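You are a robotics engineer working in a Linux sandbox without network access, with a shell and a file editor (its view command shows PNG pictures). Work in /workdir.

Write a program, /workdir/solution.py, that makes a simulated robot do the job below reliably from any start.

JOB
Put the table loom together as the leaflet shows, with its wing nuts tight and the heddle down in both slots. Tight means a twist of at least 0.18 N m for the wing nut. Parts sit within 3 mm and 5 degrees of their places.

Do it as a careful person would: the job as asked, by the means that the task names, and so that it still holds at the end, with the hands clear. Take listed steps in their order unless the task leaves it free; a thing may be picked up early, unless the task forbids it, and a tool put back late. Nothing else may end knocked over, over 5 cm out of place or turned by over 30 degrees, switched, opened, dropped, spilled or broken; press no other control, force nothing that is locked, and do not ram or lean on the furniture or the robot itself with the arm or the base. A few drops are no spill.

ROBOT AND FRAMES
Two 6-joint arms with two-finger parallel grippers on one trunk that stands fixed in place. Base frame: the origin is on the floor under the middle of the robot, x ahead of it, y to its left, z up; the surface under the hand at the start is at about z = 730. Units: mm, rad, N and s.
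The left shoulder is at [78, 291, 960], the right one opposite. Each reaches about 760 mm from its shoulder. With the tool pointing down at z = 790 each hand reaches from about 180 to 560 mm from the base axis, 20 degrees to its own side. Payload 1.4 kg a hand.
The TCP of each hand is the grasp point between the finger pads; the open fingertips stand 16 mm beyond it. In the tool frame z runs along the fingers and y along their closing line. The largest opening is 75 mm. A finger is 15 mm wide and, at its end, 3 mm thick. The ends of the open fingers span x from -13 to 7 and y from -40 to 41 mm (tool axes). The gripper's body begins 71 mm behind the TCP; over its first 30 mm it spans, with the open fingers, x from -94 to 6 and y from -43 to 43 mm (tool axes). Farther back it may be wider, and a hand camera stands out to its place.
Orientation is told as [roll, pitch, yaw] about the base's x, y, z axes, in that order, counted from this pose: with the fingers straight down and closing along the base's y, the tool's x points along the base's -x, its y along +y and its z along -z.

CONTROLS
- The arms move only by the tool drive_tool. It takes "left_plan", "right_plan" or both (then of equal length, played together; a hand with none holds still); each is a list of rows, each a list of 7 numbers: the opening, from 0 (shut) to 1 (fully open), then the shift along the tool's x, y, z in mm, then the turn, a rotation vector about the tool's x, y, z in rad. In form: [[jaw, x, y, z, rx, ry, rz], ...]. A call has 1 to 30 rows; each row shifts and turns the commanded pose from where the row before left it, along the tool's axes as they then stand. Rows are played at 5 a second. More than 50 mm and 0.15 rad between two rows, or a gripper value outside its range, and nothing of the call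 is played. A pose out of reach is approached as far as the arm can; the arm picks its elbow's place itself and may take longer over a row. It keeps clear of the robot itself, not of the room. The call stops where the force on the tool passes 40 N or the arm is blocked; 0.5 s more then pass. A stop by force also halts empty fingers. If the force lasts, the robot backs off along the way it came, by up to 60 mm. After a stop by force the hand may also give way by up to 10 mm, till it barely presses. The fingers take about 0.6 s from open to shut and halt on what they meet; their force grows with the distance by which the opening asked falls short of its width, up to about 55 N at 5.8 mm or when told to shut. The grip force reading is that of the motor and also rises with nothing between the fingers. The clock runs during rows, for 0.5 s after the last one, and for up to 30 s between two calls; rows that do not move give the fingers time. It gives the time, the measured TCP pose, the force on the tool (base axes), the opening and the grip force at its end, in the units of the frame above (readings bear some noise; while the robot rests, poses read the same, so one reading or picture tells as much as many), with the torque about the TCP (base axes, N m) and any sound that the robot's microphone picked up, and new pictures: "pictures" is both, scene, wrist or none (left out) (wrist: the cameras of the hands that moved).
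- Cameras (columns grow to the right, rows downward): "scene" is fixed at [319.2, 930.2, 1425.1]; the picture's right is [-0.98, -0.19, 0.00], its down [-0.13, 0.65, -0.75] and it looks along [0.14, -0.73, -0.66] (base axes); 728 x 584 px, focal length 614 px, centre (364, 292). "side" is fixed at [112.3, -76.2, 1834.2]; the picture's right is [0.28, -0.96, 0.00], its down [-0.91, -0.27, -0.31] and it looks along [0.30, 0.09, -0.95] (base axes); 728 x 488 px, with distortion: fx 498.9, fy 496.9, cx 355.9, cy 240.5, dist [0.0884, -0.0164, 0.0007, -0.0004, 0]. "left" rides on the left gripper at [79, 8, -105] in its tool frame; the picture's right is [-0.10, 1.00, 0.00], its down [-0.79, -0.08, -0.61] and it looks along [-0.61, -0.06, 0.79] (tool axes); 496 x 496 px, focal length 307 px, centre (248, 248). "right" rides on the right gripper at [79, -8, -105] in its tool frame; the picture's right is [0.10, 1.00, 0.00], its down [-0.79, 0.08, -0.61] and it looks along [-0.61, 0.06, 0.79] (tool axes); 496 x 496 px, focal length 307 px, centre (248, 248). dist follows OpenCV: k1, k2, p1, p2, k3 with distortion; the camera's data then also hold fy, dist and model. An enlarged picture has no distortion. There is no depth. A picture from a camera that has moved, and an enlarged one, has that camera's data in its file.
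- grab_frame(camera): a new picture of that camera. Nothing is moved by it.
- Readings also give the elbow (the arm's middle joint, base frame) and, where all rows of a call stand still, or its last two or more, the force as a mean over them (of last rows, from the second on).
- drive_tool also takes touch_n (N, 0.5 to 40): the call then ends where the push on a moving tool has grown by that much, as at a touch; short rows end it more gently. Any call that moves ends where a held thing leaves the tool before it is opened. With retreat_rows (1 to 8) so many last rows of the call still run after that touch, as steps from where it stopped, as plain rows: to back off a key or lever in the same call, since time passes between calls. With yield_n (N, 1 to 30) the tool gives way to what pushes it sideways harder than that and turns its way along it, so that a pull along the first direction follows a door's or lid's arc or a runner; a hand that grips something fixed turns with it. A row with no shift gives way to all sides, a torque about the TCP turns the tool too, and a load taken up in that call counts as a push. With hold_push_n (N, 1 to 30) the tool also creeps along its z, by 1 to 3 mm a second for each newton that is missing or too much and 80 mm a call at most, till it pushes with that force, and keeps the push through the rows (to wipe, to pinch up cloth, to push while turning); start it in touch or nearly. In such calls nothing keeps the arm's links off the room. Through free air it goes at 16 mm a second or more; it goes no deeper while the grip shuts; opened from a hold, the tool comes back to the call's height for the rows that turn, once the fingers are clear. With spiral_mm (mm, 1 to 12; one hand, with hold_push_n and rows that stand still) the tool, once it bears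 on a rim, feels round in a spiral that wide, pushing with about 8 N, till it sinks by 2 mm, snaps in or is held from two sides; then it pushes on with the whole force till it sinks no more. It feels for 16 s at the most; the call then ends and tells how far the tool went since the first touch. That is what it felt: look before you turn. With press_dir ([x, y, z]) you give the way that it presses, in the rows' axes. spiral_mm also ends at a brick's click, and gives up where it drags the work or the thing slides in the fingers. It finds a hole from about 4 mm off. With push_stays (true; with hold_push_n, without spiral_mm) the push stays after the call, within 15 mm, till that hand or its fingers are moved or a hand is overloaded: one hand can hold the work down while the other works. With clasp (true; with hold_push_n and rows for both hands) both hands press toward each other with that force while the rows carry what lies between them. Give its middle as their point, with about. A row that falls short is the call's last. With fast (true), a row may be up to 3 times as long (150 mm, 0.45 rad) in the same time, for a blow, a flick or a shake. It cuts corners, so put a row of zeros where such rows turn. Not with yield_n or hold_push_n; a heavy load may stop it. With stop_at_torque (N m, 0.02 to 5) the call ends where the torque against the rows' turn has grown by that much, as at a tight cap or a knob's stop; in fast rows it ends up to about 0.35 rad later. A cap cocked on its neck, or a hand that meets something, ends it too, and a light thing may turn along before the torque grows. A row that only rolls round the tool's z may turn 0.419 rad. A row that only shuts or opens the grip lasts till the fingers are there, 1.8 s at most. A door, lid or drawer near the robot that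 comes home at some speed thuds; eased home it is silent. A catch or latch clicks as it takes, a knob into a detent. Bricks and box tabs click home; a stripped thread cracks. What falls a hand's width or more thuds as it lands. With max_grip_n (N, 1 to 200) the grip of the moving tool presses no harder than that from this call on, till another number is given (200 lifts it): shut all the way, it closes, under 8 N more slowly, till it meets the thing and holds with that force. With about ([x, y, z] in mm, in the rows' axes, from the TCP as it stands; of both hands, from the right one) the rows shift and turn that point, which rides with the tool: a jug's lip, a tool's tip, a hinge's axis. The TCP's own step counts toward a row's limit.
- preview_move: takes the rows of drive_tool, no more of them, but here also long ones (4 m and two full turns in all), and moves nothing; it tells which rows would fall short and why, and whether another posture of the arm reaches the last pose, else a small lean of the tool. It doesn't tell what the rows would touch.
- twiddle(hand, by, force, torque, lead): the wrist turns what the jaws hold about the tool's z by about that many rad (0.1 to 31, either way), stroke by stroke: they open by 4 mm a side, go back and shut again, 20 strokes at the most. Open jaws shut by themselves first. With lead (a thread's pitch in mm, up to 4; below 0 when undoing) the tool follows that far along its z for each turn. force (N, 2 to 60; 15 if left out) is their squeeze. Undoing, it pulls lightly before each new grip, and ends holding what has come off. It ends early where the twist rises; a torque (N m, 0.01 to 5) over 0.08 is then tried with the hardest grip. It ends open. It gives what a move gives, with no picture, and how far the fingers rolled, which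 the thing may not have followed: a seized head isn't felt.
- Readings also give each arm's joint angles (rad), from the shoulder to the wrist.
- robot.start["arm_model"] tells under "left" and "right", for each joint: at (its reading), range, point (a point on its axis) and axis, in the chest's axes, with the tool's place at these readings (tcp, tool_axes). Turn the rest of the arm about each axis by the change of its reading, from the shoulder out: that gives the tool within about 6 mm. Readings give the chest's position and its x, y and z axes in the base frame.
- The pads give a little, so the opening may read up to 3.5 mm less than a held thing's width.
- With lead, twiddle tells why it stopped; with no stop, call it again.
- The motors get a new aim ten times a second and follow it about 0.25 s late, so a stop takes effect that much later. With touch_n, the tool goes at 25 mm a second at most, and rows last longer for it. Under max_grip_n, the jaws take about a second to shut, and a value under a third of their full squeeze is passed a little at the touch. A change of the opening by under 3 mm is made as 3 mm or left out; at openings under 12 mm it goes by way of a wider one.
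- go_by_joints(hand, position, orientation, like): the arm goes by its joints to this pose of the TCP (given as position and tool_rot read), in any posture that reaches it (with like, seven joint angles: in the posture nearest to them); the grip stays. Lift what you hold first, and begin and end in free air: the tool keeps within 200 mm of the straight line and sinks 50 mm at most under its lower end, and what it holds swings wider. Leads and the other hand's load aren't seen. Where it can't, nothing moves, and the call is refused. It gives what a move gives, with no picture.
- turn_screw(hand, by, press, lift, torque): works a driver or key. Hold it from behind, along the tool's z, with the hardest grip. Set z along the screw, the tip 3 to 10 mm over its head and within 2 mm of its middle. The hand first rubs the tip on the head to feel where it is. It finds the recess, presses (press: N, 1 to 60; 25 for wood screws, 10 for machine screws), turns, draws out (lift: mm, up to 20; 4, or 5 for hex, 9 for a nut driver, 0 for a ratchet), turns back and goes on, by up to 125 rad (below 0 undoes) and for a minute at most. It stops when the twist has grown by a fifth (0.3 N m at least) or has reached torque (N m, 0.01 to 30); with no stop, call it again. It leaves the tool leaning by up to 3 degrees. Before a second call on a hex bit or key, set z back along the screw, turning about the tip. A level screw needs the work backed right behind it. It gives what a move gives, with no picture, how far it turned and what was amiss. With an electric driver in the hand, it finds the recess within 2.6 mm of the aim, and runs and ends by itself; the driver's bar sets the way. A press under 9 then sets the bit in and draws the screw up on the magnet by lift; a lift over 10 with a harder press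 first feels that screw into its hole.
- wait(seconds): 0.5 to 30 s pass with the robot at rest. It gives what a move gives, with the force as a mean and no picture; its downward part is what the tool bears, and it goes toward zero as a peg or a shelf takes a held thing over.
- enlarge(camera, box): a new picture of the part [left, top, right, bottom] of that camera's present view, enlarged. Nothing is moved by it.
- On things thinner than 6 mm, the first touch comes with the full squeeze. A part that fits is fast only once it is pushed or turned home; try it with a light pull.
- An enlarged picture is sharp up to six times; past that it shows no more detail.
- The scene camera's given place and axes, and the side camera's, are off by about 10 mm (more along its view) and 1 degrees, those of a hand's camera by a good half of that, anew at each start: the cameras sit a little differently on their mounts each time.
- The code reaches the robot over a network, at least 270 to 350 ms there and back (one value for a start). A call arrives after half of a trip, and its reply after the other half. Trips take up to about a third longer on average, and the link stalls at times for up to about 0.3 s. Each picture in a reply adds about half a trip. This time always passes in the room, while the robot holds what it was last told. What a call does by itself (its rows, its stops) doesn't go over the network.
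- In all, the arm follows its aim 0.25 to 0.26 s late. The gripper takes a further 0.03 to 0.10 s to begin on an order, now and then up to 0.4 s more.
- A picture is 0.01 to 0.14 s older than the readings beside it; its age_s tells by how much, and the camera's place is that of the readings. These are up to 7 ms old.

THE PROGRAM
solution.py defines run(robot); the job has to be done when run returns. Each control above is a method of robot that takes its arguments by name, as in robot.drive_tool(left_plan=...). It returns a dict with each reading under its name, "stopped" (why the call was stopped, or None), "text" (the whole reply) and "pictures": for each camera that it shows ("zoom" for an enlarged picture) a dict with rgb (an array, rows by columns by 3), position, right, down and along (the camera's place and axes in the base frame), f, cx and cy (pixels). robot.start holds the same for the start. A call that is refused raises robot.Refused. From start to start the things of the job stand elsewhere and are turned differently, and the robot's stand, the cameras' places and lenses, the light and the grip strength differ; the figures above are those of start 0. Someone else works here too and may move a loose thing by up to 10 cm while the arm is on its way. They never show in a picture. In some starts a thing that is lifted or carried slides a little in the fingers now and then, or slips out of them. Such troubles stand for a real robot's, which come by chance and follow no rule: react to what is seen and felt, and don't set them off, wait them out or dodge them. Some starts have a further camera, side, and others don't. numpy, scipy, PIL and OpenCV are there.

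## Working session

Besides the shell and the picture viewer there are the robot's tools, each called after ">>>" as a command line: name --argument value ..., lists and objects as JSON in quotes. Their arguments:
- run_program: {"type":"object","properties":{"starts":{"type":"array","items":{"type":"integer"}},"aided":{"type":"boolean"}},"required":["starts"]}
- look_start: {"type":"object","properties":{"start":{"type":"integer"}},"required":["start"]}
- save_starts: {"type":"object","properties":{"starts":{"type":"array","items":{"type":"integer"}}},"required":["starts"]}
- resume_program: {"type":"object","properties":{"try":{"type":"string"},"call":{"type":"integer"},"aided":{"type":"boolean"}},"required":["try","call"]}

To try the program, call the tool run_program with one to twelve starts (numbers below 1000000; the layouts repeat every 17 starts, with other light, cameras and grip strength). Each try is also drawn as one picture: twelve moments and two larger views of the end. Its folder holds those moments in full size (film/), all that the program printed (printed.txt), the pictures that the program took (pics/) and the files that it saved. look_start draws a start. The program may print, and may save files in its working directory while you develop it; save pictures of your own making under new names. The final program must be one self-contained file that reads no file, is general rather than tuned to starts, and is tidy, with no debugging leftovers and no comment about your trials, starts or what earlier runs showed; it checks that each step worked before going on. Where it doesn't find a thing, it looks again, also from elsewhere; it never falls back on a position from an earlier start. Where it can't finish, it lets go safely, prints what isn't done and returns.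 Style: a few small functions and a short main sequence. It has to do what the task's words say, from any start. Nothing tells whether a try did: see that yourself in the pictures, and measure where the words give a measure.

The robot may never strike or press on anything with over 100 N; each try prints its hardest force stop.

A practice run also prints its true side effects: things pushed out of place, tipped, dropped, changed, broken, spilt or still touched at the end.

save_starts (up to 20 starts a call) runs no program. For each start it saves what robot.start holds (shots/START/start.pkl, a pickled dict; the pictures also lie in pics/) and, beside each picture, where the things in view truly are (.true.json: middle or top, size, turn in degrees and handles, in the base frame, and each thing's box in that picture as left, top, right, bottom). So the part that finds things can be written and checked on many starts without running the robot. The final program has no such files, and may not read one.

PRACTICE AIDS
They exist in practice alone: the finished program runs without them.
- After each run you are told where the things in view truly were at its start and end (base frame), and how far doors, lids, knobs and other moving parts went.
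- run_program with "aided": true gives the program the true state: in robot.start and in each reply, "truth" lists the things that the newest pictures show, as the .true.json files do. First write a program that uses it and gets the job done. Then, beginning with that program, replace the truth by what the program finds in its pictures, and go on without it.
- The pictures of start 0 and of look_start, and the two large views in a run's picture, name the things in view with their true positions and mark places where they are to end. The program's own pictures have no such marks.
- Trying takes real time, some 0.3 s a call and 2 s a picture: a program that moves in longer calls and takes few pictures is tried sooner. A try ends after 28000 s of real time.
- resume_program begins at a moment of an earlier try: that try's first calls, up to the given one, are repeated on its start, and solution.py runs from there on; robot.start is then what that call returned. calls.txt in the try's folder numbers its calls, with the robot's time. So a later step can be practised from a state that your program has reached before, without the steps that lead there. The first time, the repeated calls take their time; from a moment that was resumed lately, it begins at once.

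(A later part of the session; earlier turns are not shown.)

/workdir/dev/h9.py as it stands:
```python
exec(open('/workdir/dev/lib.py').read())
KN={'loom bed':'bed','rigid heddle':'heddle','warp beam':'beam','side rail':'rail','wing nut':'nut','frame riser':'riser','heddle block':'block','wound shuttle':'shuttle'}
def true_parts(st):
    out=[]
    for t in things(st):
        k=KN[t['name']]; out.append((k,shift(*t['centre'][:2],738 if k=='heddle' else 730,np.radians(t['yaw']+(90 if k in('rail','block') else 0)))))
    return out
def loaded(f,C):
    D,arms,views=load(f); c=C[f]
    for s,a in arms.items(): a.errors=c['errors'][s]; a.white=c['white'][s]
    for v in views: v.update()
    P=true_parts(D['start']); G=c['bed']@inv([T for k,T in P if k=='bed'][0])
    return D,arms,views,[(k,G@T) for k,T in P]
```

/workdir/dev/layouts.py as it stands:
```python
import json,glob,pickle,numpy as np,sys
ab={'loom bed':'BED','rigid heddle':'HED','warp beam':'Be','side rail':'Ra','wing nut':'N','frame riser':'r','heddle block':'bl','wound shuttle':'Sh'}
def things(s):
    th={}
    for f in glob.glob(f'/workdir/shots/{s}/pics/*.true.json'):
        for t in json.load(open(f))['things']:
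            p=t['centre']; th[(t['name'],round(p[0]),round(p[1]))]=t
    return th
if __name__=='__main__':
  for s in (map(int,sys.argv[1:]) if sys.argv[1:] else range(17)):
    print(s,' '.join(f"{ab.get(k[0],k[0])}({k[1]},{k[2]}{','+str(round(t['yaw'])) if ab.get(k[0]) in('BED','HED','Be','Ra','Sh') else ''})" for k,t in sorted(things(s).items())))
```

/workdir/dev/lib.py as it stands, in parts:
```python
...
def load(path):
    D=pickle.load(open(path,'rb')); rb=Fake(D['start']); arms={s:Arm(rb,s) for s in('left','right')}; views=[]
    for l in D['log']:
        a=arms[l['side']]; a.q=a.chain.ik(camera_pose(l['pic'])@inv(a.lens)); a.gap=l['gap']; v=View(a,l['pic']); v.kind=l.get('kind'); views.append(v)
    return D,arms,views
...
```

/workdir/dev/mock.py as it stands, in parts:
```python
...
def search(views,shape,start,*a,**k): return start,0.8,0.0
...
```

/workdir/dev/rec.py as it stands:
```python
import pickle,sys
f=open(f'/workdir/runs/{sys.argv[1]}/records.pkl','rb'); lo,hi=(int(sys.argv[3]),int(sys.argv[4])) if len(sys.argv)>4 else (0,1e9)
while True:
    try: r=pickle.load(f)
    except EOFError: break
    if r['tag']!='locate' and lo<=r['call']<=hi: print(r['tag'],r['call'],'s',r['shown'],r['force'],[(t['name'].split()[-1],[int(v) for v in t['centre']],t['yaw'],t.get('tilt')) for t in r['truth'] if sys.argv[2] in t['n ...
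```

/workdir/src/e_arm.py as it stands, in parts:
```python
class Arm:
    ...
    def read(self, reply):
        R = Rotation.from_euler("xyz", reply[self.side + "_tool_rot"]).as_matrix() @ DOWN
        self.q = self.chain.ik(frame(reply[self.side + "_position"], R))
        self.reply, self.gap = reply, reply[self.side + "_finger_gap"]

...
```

```bash
cd /workdir && sed -n 740,760p runs/040_start1709/notes.txt | grep -v show | cut -c1-250; python dev/rec.py 040_start1709 heddle 805 830 | cut -c1-250;  sed -n 971,1012p runs/040_start1711/notes.txt | grep -v show | cut -c1-250; cat dev/hp1.py; python - <<'EOF'
import json,glob
d=json.load(open(glob.glob('/workdir/shots/9/pics/*scene*.true.json')[0])); print([ (t['name']) for t in (d['things'] if isinstance(d,dict) else d)]); print([t for t in (d['things'] if isinstance(d,dict) else d) if 'heddle' in t['name']])
EOF
```

```text
PLAN heddle left [669. 201.] [438. 119. 760.] 2.47 1.34 call 809 t 3108.59
inspect heddle [ 2.71 -5.34 -2.27] 0.34 0.66 0
inspect heddle [-1.    1.9  -0.15] -0.04 0.65 0
at grasp [0.39 1.64 2.65] [2.86 0.69 3.73] F [0.2, -0.3, 2.5]
gripped 7.6 10.19
lifted 7.6
   end -1.0 [0.02 0.03 0.03 0.35 0.57 0.25 0.58 0.05 0.09 0.01 0.02 0.02] [3.25]
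   held 0.24 [ 3.94 -0.92 -4.45  0.16 -0.15  0.27] 7.1
   bed 0.61 [-0.86  9.93 -1.37  1.05  0.02 -0.25]
TEXT 820 ['stops so far: 1']
HALT stopped in row 14 (left hand): the arm was blocked; the commanded pose is now the measured one []
   end -1.0 [0.01 0.02 0.08 0.51 0.56 0.44 0.6  0.04 0.05 0.02 0.02 0.01] [3.25]
   held 0.26 [ 3.71  0.07 -4.34 -0.06 -0.14 -0.15] 6.9
   bed 0.69 [-2.73 -5.12 -1.51  0.5   0.52  0.02]
stroke heddle 70 [ 8.58 65.69 93.89 17.24 -2.07  0.78] [90.17 97.61] F [0.6, -0.2, 0.1] err None
TEXT 822 ['stops so far: 1']
TROUBLE the heddle does not go on call 822 bed[438, 116, 770] 107/0; riser[489, 241, 757] 101/0; riser[550, 40, 757] 83/0; riser[387, -9, 757] -52/0; riser[326, 193, 757] 85/0; rail[408, 217, 780] -73/0; rail[468, 16, 780] -73/0; beam[357, 91, 793] -
misfit 809 s 164 [1.5, 0.0, -2.1] [('bed', [439, 117, 770], 107.0, 0), ('block', [408, 218, 803], 108.0, 0), ('block', [470, 16, 803], -73.0, 0), ('heddle', [673, 199, 772], -74.0, 0)]
inspect 811 s 164 [-8.4, 0.4, -1.4] [('bed', [439, 117, 770], 107.0, 0), ('block', [408, 218, 803], 108.0, 0), ('block', [470, 16, 803], -73.0, 0), ('heddle', [673, 199, 772], -74.0, 0)]
inspect 814 s 165 [0.2, -0.3, 2.5] [('bed', [439, 117, 770], 107.0, 0), ('block', [408, 218, 803], 108.0, 0), ('block', [470, 16, 803], -73.0, 0), ('heddle', [673, 199, 772], -74.0, 0)]
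measure 819 s 167 [9.6, 1.5, 0.2] [('bed', [439, 117, 770], 107.0, 0), ('block', [408, 218, 803], 108.0, 0), ('block', [470, 16, 803], -73.0, 0), ('heddle', [505, 179, 869], -47.0, 62)]
measure 821 s 168 [0.6, -0.2, 0.1] [('bed', [438, 116, 770], 107.0, 0), ('block', [408, 217, 803], 107.0, 0), ('block', [469, 16, 803], -73.0, 0), ('heddle', [508, 175, 856], -45.0, 62)]
inspect 829 s 168 [3.0, 0.7, 0.6] [('bed', [438, 116, 770], 107.0, 0), ('block', [408, 217, 803], 107.0, 0), ('block', [469, 16, 803], -73.0, 0), ('heddle', [598, 311, 734], -100.0, 90)]
PLAN heddle right [662.  36.] [455. -17. 760.] 3.27 2.31 call 1054 t 3475.2
inspect heddle [-2.    3.92 -5.26] -0.03 0.68 0
inspect heddle [ 1.28  1.69 -0.62] -0.28 0.63 0
at grasp [ 0.33  3.16 -2.76] [0.24 0.58 0.83] F [0.9, -0.1, 2.4]
gripped 7.4 10.19
lifted 7.4
   end -1.0 None []
   held 0.39 [ 0.05  0.4   4.15 -0.76  0.28 -0.39] 7.4
   bed 0.74 [ 0.82  0.29 -2.95 -0.02 -0.16 -0.05]
   end -1.0 None []
   held 0.44 [ 0.04  0.61  4.14 -0.89  0.29 -0.59] 7.4
   bed 0.7 [ 1.63  2.18 -3.18  0.26 -0.04  0.4 ]
stroke heddle 70 [ 0.23 -0.52 56.56 -0.36 -0.05 -0.2 ] [56.48 56.65] F [0.8, -0.5, 0.9] err [ 4.1  1.7 -5.4  1. ]
   end -1.0 None []
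   held 0.07 [ 0.04  0.48  4.15 -0.32  0.28 -0.19] 7.4
   bed 0.64 [-1.47 -0.98 -3.38  0.14  0.16 -0.11]
stroke heddle 30 [ 3.14 -1.77 32.2  -0.06 -1.89 -1.  ] [28.95 35.46] F [2.4, -1.5, 5.9] err [ 5.4  1.4 -2.8  0. ]
   end -1.0 None []
   held 0.07 [ 0.04  0.56  4.15 -0.19  0.28 -0.09] 7.4
   bed 0.58 [-1.1  -0.77 -3.52 -0.02  0.13 -0.2 ]
stroke heddle 30 [ 1.56  2.29 31.49 -0.12 -1.54  0.86] [28.83 34.14] F [-1.7, -1.0, 5.7] err [ 6.2  0.6 -1.5  2. ]
   end -1.0 None []
   held 0.07 [ 0.04 -0.45  4.15 -0.16  0.28 -0.15] 7.4
   bed 0.51 [-0.82  0.79 -2.93 -0.28  0.31 -0.57]
stroke heddle 30 [ 1.92 -2.02 30.34  0.51 -1.87  0.86] [27.1  33.58] F [-0.4, -0.5, 6.9] err [ 8.4 -1.4 -0.7  3. ]
   end -1.0 None []
   held 0.07 [ 0.05 -0.28  4.15 -0.3   0.29 -0.24] 7.4
   bed 0.6 [ 2.44  0.83 -3.03  0.1   0.12  0.76]
stroke heddle 30 [-2.01  0.01 30.11 -0.5  -1.2  -0.48] [28.04 32.19] F [0.2, -1.3, 5.9] err [7.3 0.7 0.1 4. ]
   end -1.0 None []
   held 0.3 [ 0.06  0.68  4.15 -0.12  0.27 -0.03] 7.4
   bed 0.29 [-8.88  1.68 -1.88  0.12  1.04 -0.76]
TROUBLE the bed is not where it was call 1079 bed[451, -14, 770] 85/0; riser[375, 97, 757] 134/0; riser[358, -111, 757] 113/0; riser[545, 83, 757] 100/0; riser[527, -126, 757] -76/0; rail[459, 90, 780] -95/0; rail[443, -119, 780] -95/0; beam[536, -21
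exec(open('/workdir/dev/h9.py').read()); exec(open('/workdir/dev/save.py').read())
import layouts
b=restore(None,'tmp/b1.pkl')
for a in b.arms: a.errors[:]=0; print(a.chain.foot)
for n in range(17):
    P=true_parts({'truth':list(layouts.things(n).values())}); T=[T for k,T in P if k=='heddle'][0]; B=[T for k,T in P if k=='bed'][0]
    out=[]
    for off in (48,65,80):
        GRIPS['heddle']=(60,(off,)); best={}
        for arm,tilt,lean,turn in product(b.arms,(0,.15,.3,.45,-.2),(0,*LEANS),turns(2)):
            g=Grasp('heddle',off,tilt,0,lean); s=ease(arm,T@turn@g.pose,10)
            if s>0.04:
                s2=max(ease(arm,B@shift(z=30)@t@g.settled.pose,28) for t in turns(2))
                if s2>0.05: best.setdefault(arm.side[0],[]).append((round(g.cost,2),tilt,lean,round(s,2)))
        out.append({k:min(v)[1:] for k,v in best.items()})
    print(n,T[:2,3].round(),round(57.3*yaw_of(T)),'bed',B[:2,3],round(57.3*yaw_of(B)),*[str(o).replace('np.float64','') for o in out])
['loom bed', 'frame riser', 'frame riser', 'frame riser', 'frame riser', 'side rail', 'side rail', 'warp beam', 'warp beam', 'heddle block', 'heddle block', 'rigid heddle', 'wound shuttle', 'wing nut', 'wing nut', 'wing nut']
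[{'name': 'heddle block', 'centre': [372.0, -177.0, 751.0], 'size': [22.0, 50.0, 42.0], 'yaw': 13.0, 'tilt': 0, 'foot_top_z': [730.0, 772.0], 'box': [316, 212, 340, 241]}, {'name': 'heddle block', 'centre': [536.0, -133.0, 751.0], 'size': [22.0, 50.0, 42.0], 'yaw': -5.0, 'tilt': 0, 'foot_top_z': [730.0, 772.0], 'box': [247, 242, 267, 276]}, {'name': 'rigid heddle', 'centre': [673.0, 199.0, 772.0], 'size': [232.0, 8.0, 68.0], 'yaw': -74.0, 'tilt': 0, 'foot_top_z': [738.0, 806.0], 'box': [189, 334, 293, 451]}]
```

```bash
cd /workdir && cat > tmp/x4.py <<'EOF'
import glob,re,numpy as np,ast,sys
np.set_printoptions(precision=2,suppress=True,linewidth=200)
for f in sorted(glob.glob('/workdir/runs/0[3-4]*/replies.txt')):
    if not re.search('039|040',f): continue
    B=[]
    for blk in open(f).read().split('\n#')[1:]:
        h=blk.split('\n')[0]; side='left' if 'left_plan' in h else 'right'
        g=lambda k: ast.literal_eval(re.search(side+'_'+k+r': (.*)',blk).group(1))
        B.append((h,side,g('wrist_torque')[2],g('finger_gap'),g('gripper_force'),'stopped in' in blk))
    spins=[];n=0
    for i,b in enumerate(B):
        if 'stop_at_torque' in b[0] and not b[5]: spins.append(b[2])
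        if 'max_grip_n' in b[0] and 'fast' in B[i-2][0] and 'fast' not in B[i-1][0] and abs(B[i-1][3]-48)<2:
            j=i+1
            while j<len(B) and 'fast' not in B[j][0]: j+=1
            n+=1
            if n<9: print(f.split('/')[3][4:],b[0].split()[0],b[1][0],'spins',np.array(spins[-5:]),'swing',B[i-2][2],'down',B[i-1][2],'grip',b[2],b[3],b[4],[ (x[2],x[3]) for x in B[i+1:j]])
            spins=[]
EOF
python tmp/x4.py | cut -c1-230
```

```text
start1709 468 r spins [0.09 0.06 0.09 0.08 0.4 ] swing 0.05 down 0.05 grip 0.05 31.4 57.0 [(0.43, 31.4), (0.53, 31.4)]
start1709 550 l spins [0.05 0.04 0.1  0.04 0.2 ] swing 0.01 down 0.0 grip 0.1 31.4 57.4 [(0.33, 31.4), (0.42, 31.4), (0.53, 31.4)]
start1709 626 l spins [0.06 0.05 0.06 0.01 0.07] swing 0.04 down 0.03 grip 0.06 31.4 56.7 [(0.42, 31.4), (0.53, 31.4)]
start1709 691 l spins [0.   0.04 0.07 0.05 0.04] swing 0.06 down -0.04 grip 0.03 31.2 57.6 [(0.05, 31.2), (0.11, 31.2), (0.08, 31.2), (0.11, 31.2), (0.14, 31.2)]
start1709 704 l spins [] swing 0.09 down -0.04 grip -0.09 31.6 56.8 [(0.1, 31.6), (0.09, 31.6), (0.03, 31.6), (0.06, 31.6), (0.06, 31.5)]
start1709 723 l spins [0.03 0.06] swing 0.05 down 0.01 grip 0.02 31.5 57.1 [(0.11, 31.5), (0.12, 31.5), (0.08, 31.5), (0.11, 31.5), (0.09, 31.5)]
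start1709 736 l spins [] swing 0.04 down -0.04 grip -0.02 31.2 56.7 [(0.26, 31.2), (0.38, 31.2), (0.41, 31.2), (0.46, 31.4), (0.51, 31.1)]
start1709 746 l spins [] swing 0.07 down 0.0 grip 0.69 34.6 56.9 [(0.98, 35.3)]
start1711 610 r spins [0.1  0.06 0.04 0.07 0.34] swing 0.01 down 0.0 grip 0.07 31.4 57.1 [(0.34, 31.4), (0.47, 31.4), (0.5, 31.4), (0.55, 31.2)]
start1711 688 r spins [0.04 0.07 0.05 0.09 0.1 ] swing 0.05 down 0.04 grip 0.11 31.7 56.9 [(0.38, 31.7), (0.42, 31.7), (0.59, 31.7)]
start1711 784 l spins [0.02 0.08 0.09 0.08 0.07] swing 0.02 down 0.0 grip 0.1 31.4 56.8 [(0.06, 31.4), (0.05, 31.4), (0.07, 31.4), (0.05, 31.4), (0.07, 31.4)]
start1711 797 l spins [0.06] swing 0.04 down 0.03 grip 0.08 31.4 56.9 [(0.04, 31.4), (0.1, 31.4), (0.11, 31.4), (0.04, 31.4), (0.08, 31.4)]
start1711 810 l spins [0.22] swing 0.06 down 0.03 grip 0.09 31.4 56.7 [(0.38, 31.4), (0.5, 31.4), (0.6, 31.4)]
start1711 873 l spins [0.05 0.01 0.04 0.04 0.08] swing 0.01 down 0.0 grip -0.05 31.5 56.9 [(0.02, 31.5), (0.07, 31.5), (0.08, 31.5), (0.03, 31.5), (0.08, 31.5)]
start1711 896 l spins [0.06 0.07 0.08] swing 0.02 down -0.01 grip 0.01 31.4 56.8 [(0.09, 31.4), (0.05, 31.4), (0.07, 31.4), (0.1, 31.4), (0.06, 31.4)]
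start1711 909 l spins [] swing 0.07 down -0.05 grip -0.01 31.4 56.7 [(0.06, 31.4), (0.07, 31.4), (0.06, 31.4), (0.09, 31.4), (0.1, 31.4)]
start1714 544 r spins [0.05 0.12 0.05 0.2  0.22] swing 0.03 down 0.02 grip 0.11 31.6 52.4 [(0.34, 31.6), (0.42, 31.3), (0.24, 20.7), (0.05, 0.0), (0.02, 0.0)]
start1714 558 r spins [0.22] swing 0.02 down 0.06 grip 0.05 31.6 51.3 [(0.45, 31.3), (0.21, 30.9), (0.04, 20.4), (-0.02, 0.0), (0.05, 0.0)]
start1714 572 r spins [0.19] swing 0.0 down -0.01 grip 0.08 31.6 51.6 [(0.37, 31.3), (0.21, 30.9), (0.12, 20.4), (0.04, 0.0), (0.03, 0.0)]
start1714 586 r spins [0.2] swing 0.07 down 0.06 grip 0.08 31.6 51.7 [(0.36, 31.6), (0.29, 31.3), (0.08, 30.3), (0.01, 19.7), (0.11, 2.4)]
start1714 600 r spins [] swing 0.04 down 0.03 grip 0.07 31.6 52.1 [(0.18, 31.6), (0.26, 31.6), (0.39, 31.6), (0.38, 31.3), (0.19, 30.9)]
start1714 614 r spins [0.61] swing 0.0 down 0.04 grip 0.05 31.6 52.4 [(0.37, 31.3), (0.18, 30.9), (0.07, 20.7), (-0.28, 16.0), (0.01, 0.0)]
start1714 628 r spins [0.11] swing 0.03 down 0.02 grip 0.01 31.6 51.9 [(0.35, 31.3), (0.16, 30.9), (0.07, 20.4), (-0.07, 0.0), (0.09, 0.0)]
start1714 642 r spins [0.24] swing 0.0 down 0.02 grip 0.02 31.6 51.7 [(0.39, 31.3), (0.19, 30.9), (0.09, 20.4), (-0.06, 2.4), (0.12, 2.4)]
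start1716 374 r spins [0.06 0.08 0.11 0.07 0.06] swing 0.0 down 0.03 grip 0.05 31.1 60.0 [(0.27, 31.1), (0.37, 31.1), (0.47, 31.1), (0.45, 30.9), (0.22, 30.4)]
start1716 387 r spins [] swing 0.03 down 0.01 grip 0.07 31.2 59.6 [(0.57, 31.0)]
start1716 477 r spins [0.06 0.03 0.11 0.09 0.06] swing 0.01 down 0.06 grip 0.05 31.4 59.6 [(0.09, 31.4), (0.09, 31.4), (0.11, 31.4), (0.09, 31.4), (0.08, 31.4)]
start1716 491 r spins [0.07] swing -0.03 down -0.06 grip -0.01 31.4 60.2 [(0.06, 31.4), (0.08, 31.4), (0.05, 31.4), (0.09, 31.4), (0.12, 31.4)]
start1716 505 r spins [0.03] swing -0.04 down -0.01 grip 0.04 31.4 60.1 [(0.05, 31.4), (0.09, 31.4), (0.1, 31.4), (0.12, 31.4), (0.14, 31.4)]
start1716 518 r spins [0.03] swing 0.08 down 0.01 grip 0.02 31.4 59.5 [(0.14, 31.4), (0.17, 31.4), (0.21, 31.4), (0.33, 31.4), (0.41, 31.4)]
start1716 528 r spins [] swing 0.02 down 0.03 grip 0.05 31.5 59.9 [(0.43, 31.5), (0.53, 31.5)]
start1716 618 l spins [0.05 0.06 0.08 0.06 0.02] swing 0.0 down -0.02 grip -0.04 31.3 59.8 [(0.07, 31.3), (0.03, 31.3), (0.04, 31.3), (0.01, 31.3), (0.08, 31.3)]
```

```bash
cd /workdir && grep -h "^HALT" runs/0[34]*/notes.txt | sed 's/row [0-9]*//; s/left hand\|right hand//; s/[0-9.]\+/N/g' | cut -c1-150 | sort | uniq -c | sort -rn | head -12; grep -c "left the tool" runs/0[34]*/notes.txt | grep -v ":0"; cat dev/mock.py | head -120
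```

```text
    122 HALT None [" out of reach, approached as far as the arm can:  (row N: the arm would meet the robot's body; short by N mm and N rad)"]
    101 HALT stopped in  (): the held thing left the tool; the commanded pose is now the measured one []
     78 HALT stopped in  (): the force on the tool changed by as much as was asked; the commanded pose now lies on the row's line, as far along as the tool go
     22 HALT None [' out of reach, approached as far as the arm can:  (row N: joint N at its end (N is at the shoulder); short by N mm and N rad)']
     17 HALT stopped in  (): the arm was blocked (arm near the robot's body); the commanded pose is now the measured one []
     10 HALT stopped in  (): the arm was blocked (hand on something outside); the commanded pose is now the measured one []
      8 HALT stopped in  (): the force on the tool passed its limit at N N (the readings are from after the stop); the commanded pose is now the measured one 
      6 HALT None [" out of reach, approached as far as the arm can:  (row N: the arm can't take that pose from this posture; short by N mm and N rad)"]
      5 HALT stopped in  (): the torque grew by the amount asked; the commanded pose is now the measured one []
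      4 HALT stopped in  (): the arm was blocked (arm near the robot's body); the commanded pose is now the measured one ["right hand out of reach, approached
      3 HALT stopped in  (): the arm was blocked; the commanded pose is now the measured one []
      1 HALT stopped in  (): the held thing left the tool; the commanded pose is now the measured one ["right hand out of reach, approached as far as the arm 
runs/030_start0/notes.txt:11
runs/030_start10/notes.txt:1
runs/030_start13/notes.txt:1
runs/034_start1/notes.txt:9
runs/034_start12/notes.txt:2
runs/034_start16/notes.txt:6
runs/034_start8/notes.txt:1
runs/040_start1709/notes.txt:5
runs/040_start1711/notes.txt:4
runs/040_start1713/notes.txt:1
runs/040_start1714/notes.txt:46
runs/040_start1716/notes.txt:15
exec(open('/workdir/dev/h9.py').read()); exec(open('/workdir/dev/save.py').read())
import faulthandler; faulthandler.dump_traceback_later(int(os.environ.get("TL",500)),exit=True)
os.chdir('/workdir/tmp')
def save(*a): pass
def record(*a,**k): pass
def show(*a,**k): pass
def true_error(*a): pass
def note(*a):
    if a[0] in os.environ.get('V','').split(','): print(*a)
IMG=np.random.RandomState(0).randint(100,110,(496,496,3)).astype(np.uint8)
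class View0(View):
    def __init__(s,arm,p):
        s.arm,s.q,s.gap=arm,arm.q,arm.gap; s.rgb,s.f=IMG,307; s.centre=np.array([248,248.]); s.size=np.array([496,496]); s.n=0; s.update()
View=View0
def search(views,shape,start,*a,**k): return start,0.8,0.0
def fit(views,shape,start,spread,*a,**k):
    if shape is SHAPES['nut'] and spread[0]==0.4: return raised(start,-0.9),0.8,np.eye(6)
    return start,0.8,np.eye(6)
def match(kind,views,T,others=()): return T,0.8
class Mock:
    class Refused(Exception): pass
    n=0; rows=0
    def near(s,*a): return ''
    def setup(s,b): s.b=b; s.X={a.side:a.chain.fk(a.q) for a in b.arms}; s.q={a.side:a.q for a in b.arms}; s.gap={'left':75,'right':75}; s.tq=0; s.clock=0
    def reply(s):
        r=dict(stopped=None,text='',clock=s.clock)
        for k,X in s.X.items():
            X=s.b.arms[k=='right'].chain.fk(s.q[k])
            r[k+'_position']=X[:3,3]; r[k+'_tool_rot']=Rotation.from_matrix(X[:3,:3]@DOWN).as_euler('xyz'); r[k+'_finger_gap']=s.gap[k]; r[k+'_force']=[0,0,0]; r[k+'_wrist_torque']=[0,0,s.tq]
        return r
    def drive_tool(s,left_plan=None,right_plan=None,fast=False,**o):
        s.n+=1; side='left' if left_plan else 'right'; rows=left_plan or right_plan; assert 1<=len(rows)<=30; s.rows+=len(rows)
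        arm=s.b.arms[side=='right']
        for r in rows:
            assert all(type(v) is float for v in r) and 0<=r[0]<=1
            if norm(r[1:4])>50*(1+2*fast) or norm(r[4:])>0.15*(1+2*fast): print('ROW TOO LONG',norm(r[1:4]),norm(r[4:]),[f.function for f in pyinspect.stack()[1:7]])
            s.X[side]=s.X[side]@twist(np.array(r[1:])); q=arm.chain.ik(s.X[side]); s.q[side]=np.clip(s.q[side],q-0.9*Arm.FRICTION,q+0.9*Arm.FRICTION)
        q=arm.chain.ik(s.X[side])
        if arm.leeway(arm.pose(q))<-2: print('BODY',arm.leeway(arm.pose(q)),[f.function for f in pyinspect.stack()[1:7]])
        fs=[f.function for f in pyinspect.stack(0)]
        s.gap[side]=75*rows[-1][0] or (30 if 'wrench' in fs else 12.5 if s.b.carried is None else s.b.carried.grasp.settled.width)
        s.tq=s.tq+0.15 if 'wrench' in fs else 0
        return s.reply()
    def pic(s,side):
        C=s.b.arms[side=='right'].chain.fk(s.q[side])@s.b.arms[side=='right'].lens; s.n+=1
        return dict(position=C[:3,3],right=C[:3,0],down=C[:3,1],along=C[:3,2])
    def grab_frame(s,camera): return dict(pictures={camera:s.pic(camera)})
    def enlarge(s,camera,box):
        assert 0<=box[0]<box[2]<=496 and 0<=box[1]<box[3]<=496,box
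        return dict(pictures={'zoom':s.pic(camera)})
for n in sys.argv[1:]:
    t0=time.time(); m=Mock(); b=restore(m,n if n.endswith('pkl') else f'b{n}.pkl'); m.setup(b)
    for a in b.arms: a.read(m.reply()); a.anchor()
    try: assemble(b)
    except Trouble as t: print('TROUBLE',t); release(b)
    report(b); print(n,'calls',m.n,'rows',m.rows,round(time.time()-t0),'s',flush=True)
```

```bash
cd /workdir && for s in 1709 1711 1716; do echo == $s; grep -E "TIGHTEN|^ turn|^HALT|^nut |  step" runs/040_start$s/notes.txt | sed -E 's/^HALT stopped in row ([0-9]+).*: (the [a-z]+ [a-z]+).*/H\1:\2/; s/^ turn (True|False).* T ([-0-9.]+) .*/t\1 \2;/; s/^nut [0-9.]+ ([-0-9.]+) .*/z\1/; s/^  step [-0-9.]+ ([-0-9.]+) .*/w\1/; s/^TIGHTEN/\nTIGHTEN/' | tr '\n' ' ' | sed 's/TIGHTEN/\nTIGHTEN/g; s/tFalse/F/g; s/tTrue/SNUG/g'; echo; done
```

```text
== 1709
H9:the force on H8:the force on H6:the force on H6:the force on  
TIGHTEN right 0 0.0 0.3 call 417 z5.87 F -0.03; z5.87 F 0.07; z5.72 F 0.07; z5.32 F 0.08; z4.76 F 0.01; z4.83 F 0.04; z4.24 F 0.06; z3.88 F 0.06; z3.35 F 0.04; z3.82 F 0.12; z2.82 F 0.09; z2.01 F 0.06; z1.44 F 0.09; z0.98 F 0.08; z0.5 SNUG 0.4; z0.31 w0.43 w0.53 SNUG 0.53; z0.27  
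TIGHTEN left 0 0.0 0.3 call 502 z5.34 F 0.02; z5.04 F 0.07; z5.32 F 0.03; z4.73 F 0.04; z4.26 F 0.09; z3.73 F 0.07; z3.46 F 0.06; z3.14 F 0.08; z2.63 F 0.07; z1.92 F 0.05; z1.91 F 0.04; z0.95 F 0.1; z0.35 F 0.04; z0.02 SNUG 0.2; z-0.63 w0.33 w0.42 w0.53 SNUG 0.53; z-0.25  
TIGHTEN left 0 0.0 0.3 call 577 z5.76 F -0.02; z5.99 F 0.05; z5.38 F 0.04; z4.88 F 0.09; z4.5 F 0.05; z3.86 F 0.09; z3.4 F 0.1; z2.96 F 0.07; z2.63 F 0.06; z2.17 F 0.05; z1.34 F 0.06; z0.68 F 0.01; z0.28 F 0.07; z-0.02 H17:the torque grew SNUG 0.05; z-0.14 w0.42 w0.53 SNUG 0.53; z-0.34  
TIGHTEN left 0.2 0.2 0.18 call 652 z5.79 F -0.01; z5.83 F 0.08; z5.6 H18:the held thing F 0.02; z4.83 H10:the held thing F -0.03; z4.43 F 0.0; z4.24 F 0.04; z3.67 F 0.07; z3.31 F 0.05; z2.78 F 0.04; z2.29 H14:the held thing SNUG -0.01; z2.15 w0.05 w0.11 w0.08 w0.11 w0.14 F 0.14; z1.69 H17:the held thing SNUG 0.0; z1.02 w0.1 w0.09 w0.03 w0.06 w0.06 F 0.06; z1.2 F 0.03; z0.72 F 0.06; z0.19 H18:the held thing SNUG 0.06; z-0.05 w0.11 w0.12 w0.08 w0.11 w0.09 F 0.09; z-0.01 H11:the torque grew SNUG -0.01; z-0.12 w0.26 w0.38 w0.41 w0.46 w0.51 SNUG 0.51; z-0.13 w0.98 SNUG 0.98; z-0.06 H14:the arm was H5:the arm was HALT None ["left hand out of reach, approached as far as the arm can: row 1 (row 1: the arm can't take that pose from this posture; short by 0.0 mm and 0.052 rad)"] 
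== 1711
 
TIGHTEN right 0 0.0 0.3 call 562 z6.5 F -0.01; z6.32 F 0.04; z6.23 F 0.07; z5.8 F 0.04; z5.37 F 0.07; z4.85 F 0.09; z4.55 F 0.08; z3.87 F 0.07; z3.51 F 0.02; z2.91 F 0.1; z2.24 F 0.06; z1.76 F 0.04; z1.25 F 0.07; z0.97 SNUG 0.34; z0.65 w0.34 w0.47 w0.5 w0.55 SNUG 0.55; z0.82  
TIGHTEN right 0.24 0.0 0.18 call 640 z6.02 F 0.02; z6.14 F 0.07; z5.64 F 0.09; z5.1 F 0.04; z4.39 F 0.06; z4.05 F 0.07; z3.55 F 0.07; z2.99 F 0.08; z2.52 F 0.04; z2.16 F 0.07; z1.72 F 0.05; z1.14 F 0.09; z0.66 F 0.1; z0.22 H16:the held thing SNUG 0.01; z-0.13 w0.38 w0.42 w0.59 SNUG 0.59; z-0.07  
TIGHTEN left 0 0.0 0.3 call 735 z4.81 F -0.02; z4.49 F 0.07; z4.7 F 0.04; z4.72 F 0.06; z4.52 F 0.09; z3.91 F 0.09; z3.27 F 0.07; z3.05 F 0.11; z2.79 F 0.02; z1.92 F 0.08; z1.47 F 0.09; z0.74 F 0.08; z0.17 SNUG 0.07; z-0.14 w0.06 w0.05 w0.07 w0.05 w0.07 F 0.07; z-0.14 SNUG 0.06; z-0.77 w0.04 w0.1 w0.11 w0.04 w0.08 F 0.08; z-0.48 SNUG 0.22; z-1.02 w0.38 w0.5 w0.6 SNUG 0.6; z-0.86  
TIGHTEN left 0.2 0.1 0.17 call 838 z5.43 F 0.0; z5.55 F 0.05; z4.96 F 0.08; z4.54 F 0.05; z4.11 F 0.01; z3.63 F 0.04; z3.18 F 0.04; z2.69 F 0.08; z2.33 H10:the held thing SNUG 0.04; z1.99 w0.02 w0.07 w0.08 w0.03 w0.08 F 0.08; z1.61 F 0.06; z1.75 F 0.07; z1.16 F 0.08; z0.66 H17:the held thing SNUG 0.02; z0.16 w0.09 w0.05 w0.07 w0.1 w0.06 F 0.06; z0.05 H18:the held thing SNUG 0.02; z0.1 w0.06 w0.07 w0.06 w0.09 w0.1 F 0.1; z-0.12 H13:the torque grew SNUG 0.02; z0.06 w0.43 w0.52 w0.59 SNUG 0.59; z-0.39 
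== 1716
H10:the force on H7:the force on  
TIGHTEN right 0.1 0.28 0.28 call 310 z5.76 F -0.07; z5.9 F 0.04; z5.97 F 0.04; z6.0 F 0.09; z5.99 F 0.07; z5.39 F 0.05; z4.99 F 0.05; z4.39 F 0.04; z3.89 F 0.08; z3.38 F 0.1; z3.33 F 0.07; z2.89 F 0.07; z2.37 F 0.06; z1.88 F 0.08; z1.41 F 0.11; z1.32 F 0.07; z0.85 F 0.06; z0.43 H18:the held thing SNUG 0.34; z-0.06 w0.27 w0.37 w0.47 w0.45 w0.22 F 0.22; z0.07 H10:the held thing SNUG 0.06; z0.08 w0.57 SNUG 0.57; z0.09  
TIGHTEN right 0.12 0.0 0.22 call 414 z5.14 F 0.02; z5.27 F 0.07; z4.75 F 0.09; z4.18 F 0.11; z3.66 F 0.06; z3.25 F 0.03; z2.75 F 0.09; z2.36 F 0.05; z2.09 F 0.08; z1.59 F 0.03; z0.64 F 0.05; z1.0 F 0.03; z0.84 F 0.07; z1.09 F 0.06; z1.0 F 0.03; z1.06 F 0.11; z0.39 F 0.09; z-0.03 SNUG 0.06; z-0.12 w0.09 w0.09 w0.11 w0.09 w0.08 F 0.08; z-0.1 SNUG 0.07; z0.06 w0.06 w0.08 w0.05 w0.09 w0.12 F 0.12; z-0.37 SNUG 0.03; z-0.34 w0.05 w0.09 w0.1 w0.12 w0.14 F 0.14; z-0.45 SNUG 0.03; z-0.42 w0.14 w0.17 w0.21 w0.33 w0.41 SNUG 0.41; z-0.35 w0.43 w0.53 SNUG 0.53; z-0.36  
TIGHTEN left 0.1 0.28 0.18 call 569 z5.79 F -0.05; z5.68 F 0.08; z5.67 H18:the held thing F 0.0; z5.29 H18:the held thing F 0.09; z5.28 F 0.03; z5.1 F 0.08; z4.63 H18:the held thing F 0.05; z4.14 F 0.05; z3.52 F 0.06; z3.03 F 0.08; z2.64 F 0.06; z1.84 F 0.02; z1.39 H18:the held thing SNUG 0.06; z0.81 w0.07 w0.03 w0.04 w0.01 w0.08 F 0.08; z0.31 F 0.05; z0.06 H16:the held thing SNUG 0.07; z-0.43 w0.2 w0.28 w0.35 w0.44 w0.33 SNUG 0.33; z-0.24 w0.43 w0.34 w0.06 w-0.09 w0.09 F 0.09; z-0.45 SNUG 0.19; z-0.42 w0.34 w0.44 w0.44 w0.28 w0.08 F 0.08; z-0.31 SNUG 0.77; z-0.37 w0.49 w0.24 w-0.06 w-0.46 H3:the held thing w-0.21 F -0.21; z-0.46 SNUG 0.41; z-0.42 w0.49 w0.37 w0.03 w-0.21 w0.12 F 0.12; z-0.45 SNUG 0.13; z-0.28 w0.21 w0.3 w0.44 w0.48 w0.24 F 0.24; z-0.42 SNUG 0.67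; z-0.53 w0.53 SNUG 0.53; z-0.33  
TIGHTEN left 0 0.0 0.3 call 741 z5.96 F -0.04; z5.92 F 0.06; z5.7 F 0.09; z5.17 F 0.11; z4.63 F 0.08; z4.14 F 0.07; z3.64 F 0.07; z3.52 F 0.11; z2.74 F 0.09; z2.09 F 0.01; z1.6 F 0.07; z1.15 F 0.05; z0.51 F 0.08; z0.07 H17:the held thing SNUG 0.07; z-0.05 w0.35 w0.4 w0.52 w0.49 w0.34 SNUG 0.34; z-0.03 w0.46 w0.32 w0.21 H3:the held thing w0.02 w0.03 F 0.03; z0.01 H13:the held thing SNUG 0.0; z0.01 w0.39 w0.52 w0.35 w-0.01 w-0.35 F -0.35; z-0.04 SNUG -0.02; z-0.01 w0.41 w0.36 w0.17 w-0.07 w0.1 F 0.1; z0.0 H10:the held thing SNUG -0.02; z-0.02 w0.32 w0.47 w0.49 w0.4 w0.01 F 0.01; z0.05 H13:the held thing SNUG 0.07; z-0.12 w0.49 w0.29 w0.07 w-0.31 H3:the held thing w0.04 F 0.04; z0.14 H13:the held thing SNUG 0.01; z-0.08 w0.41 w0.57 SNUG 0.57; z-0.05 
```

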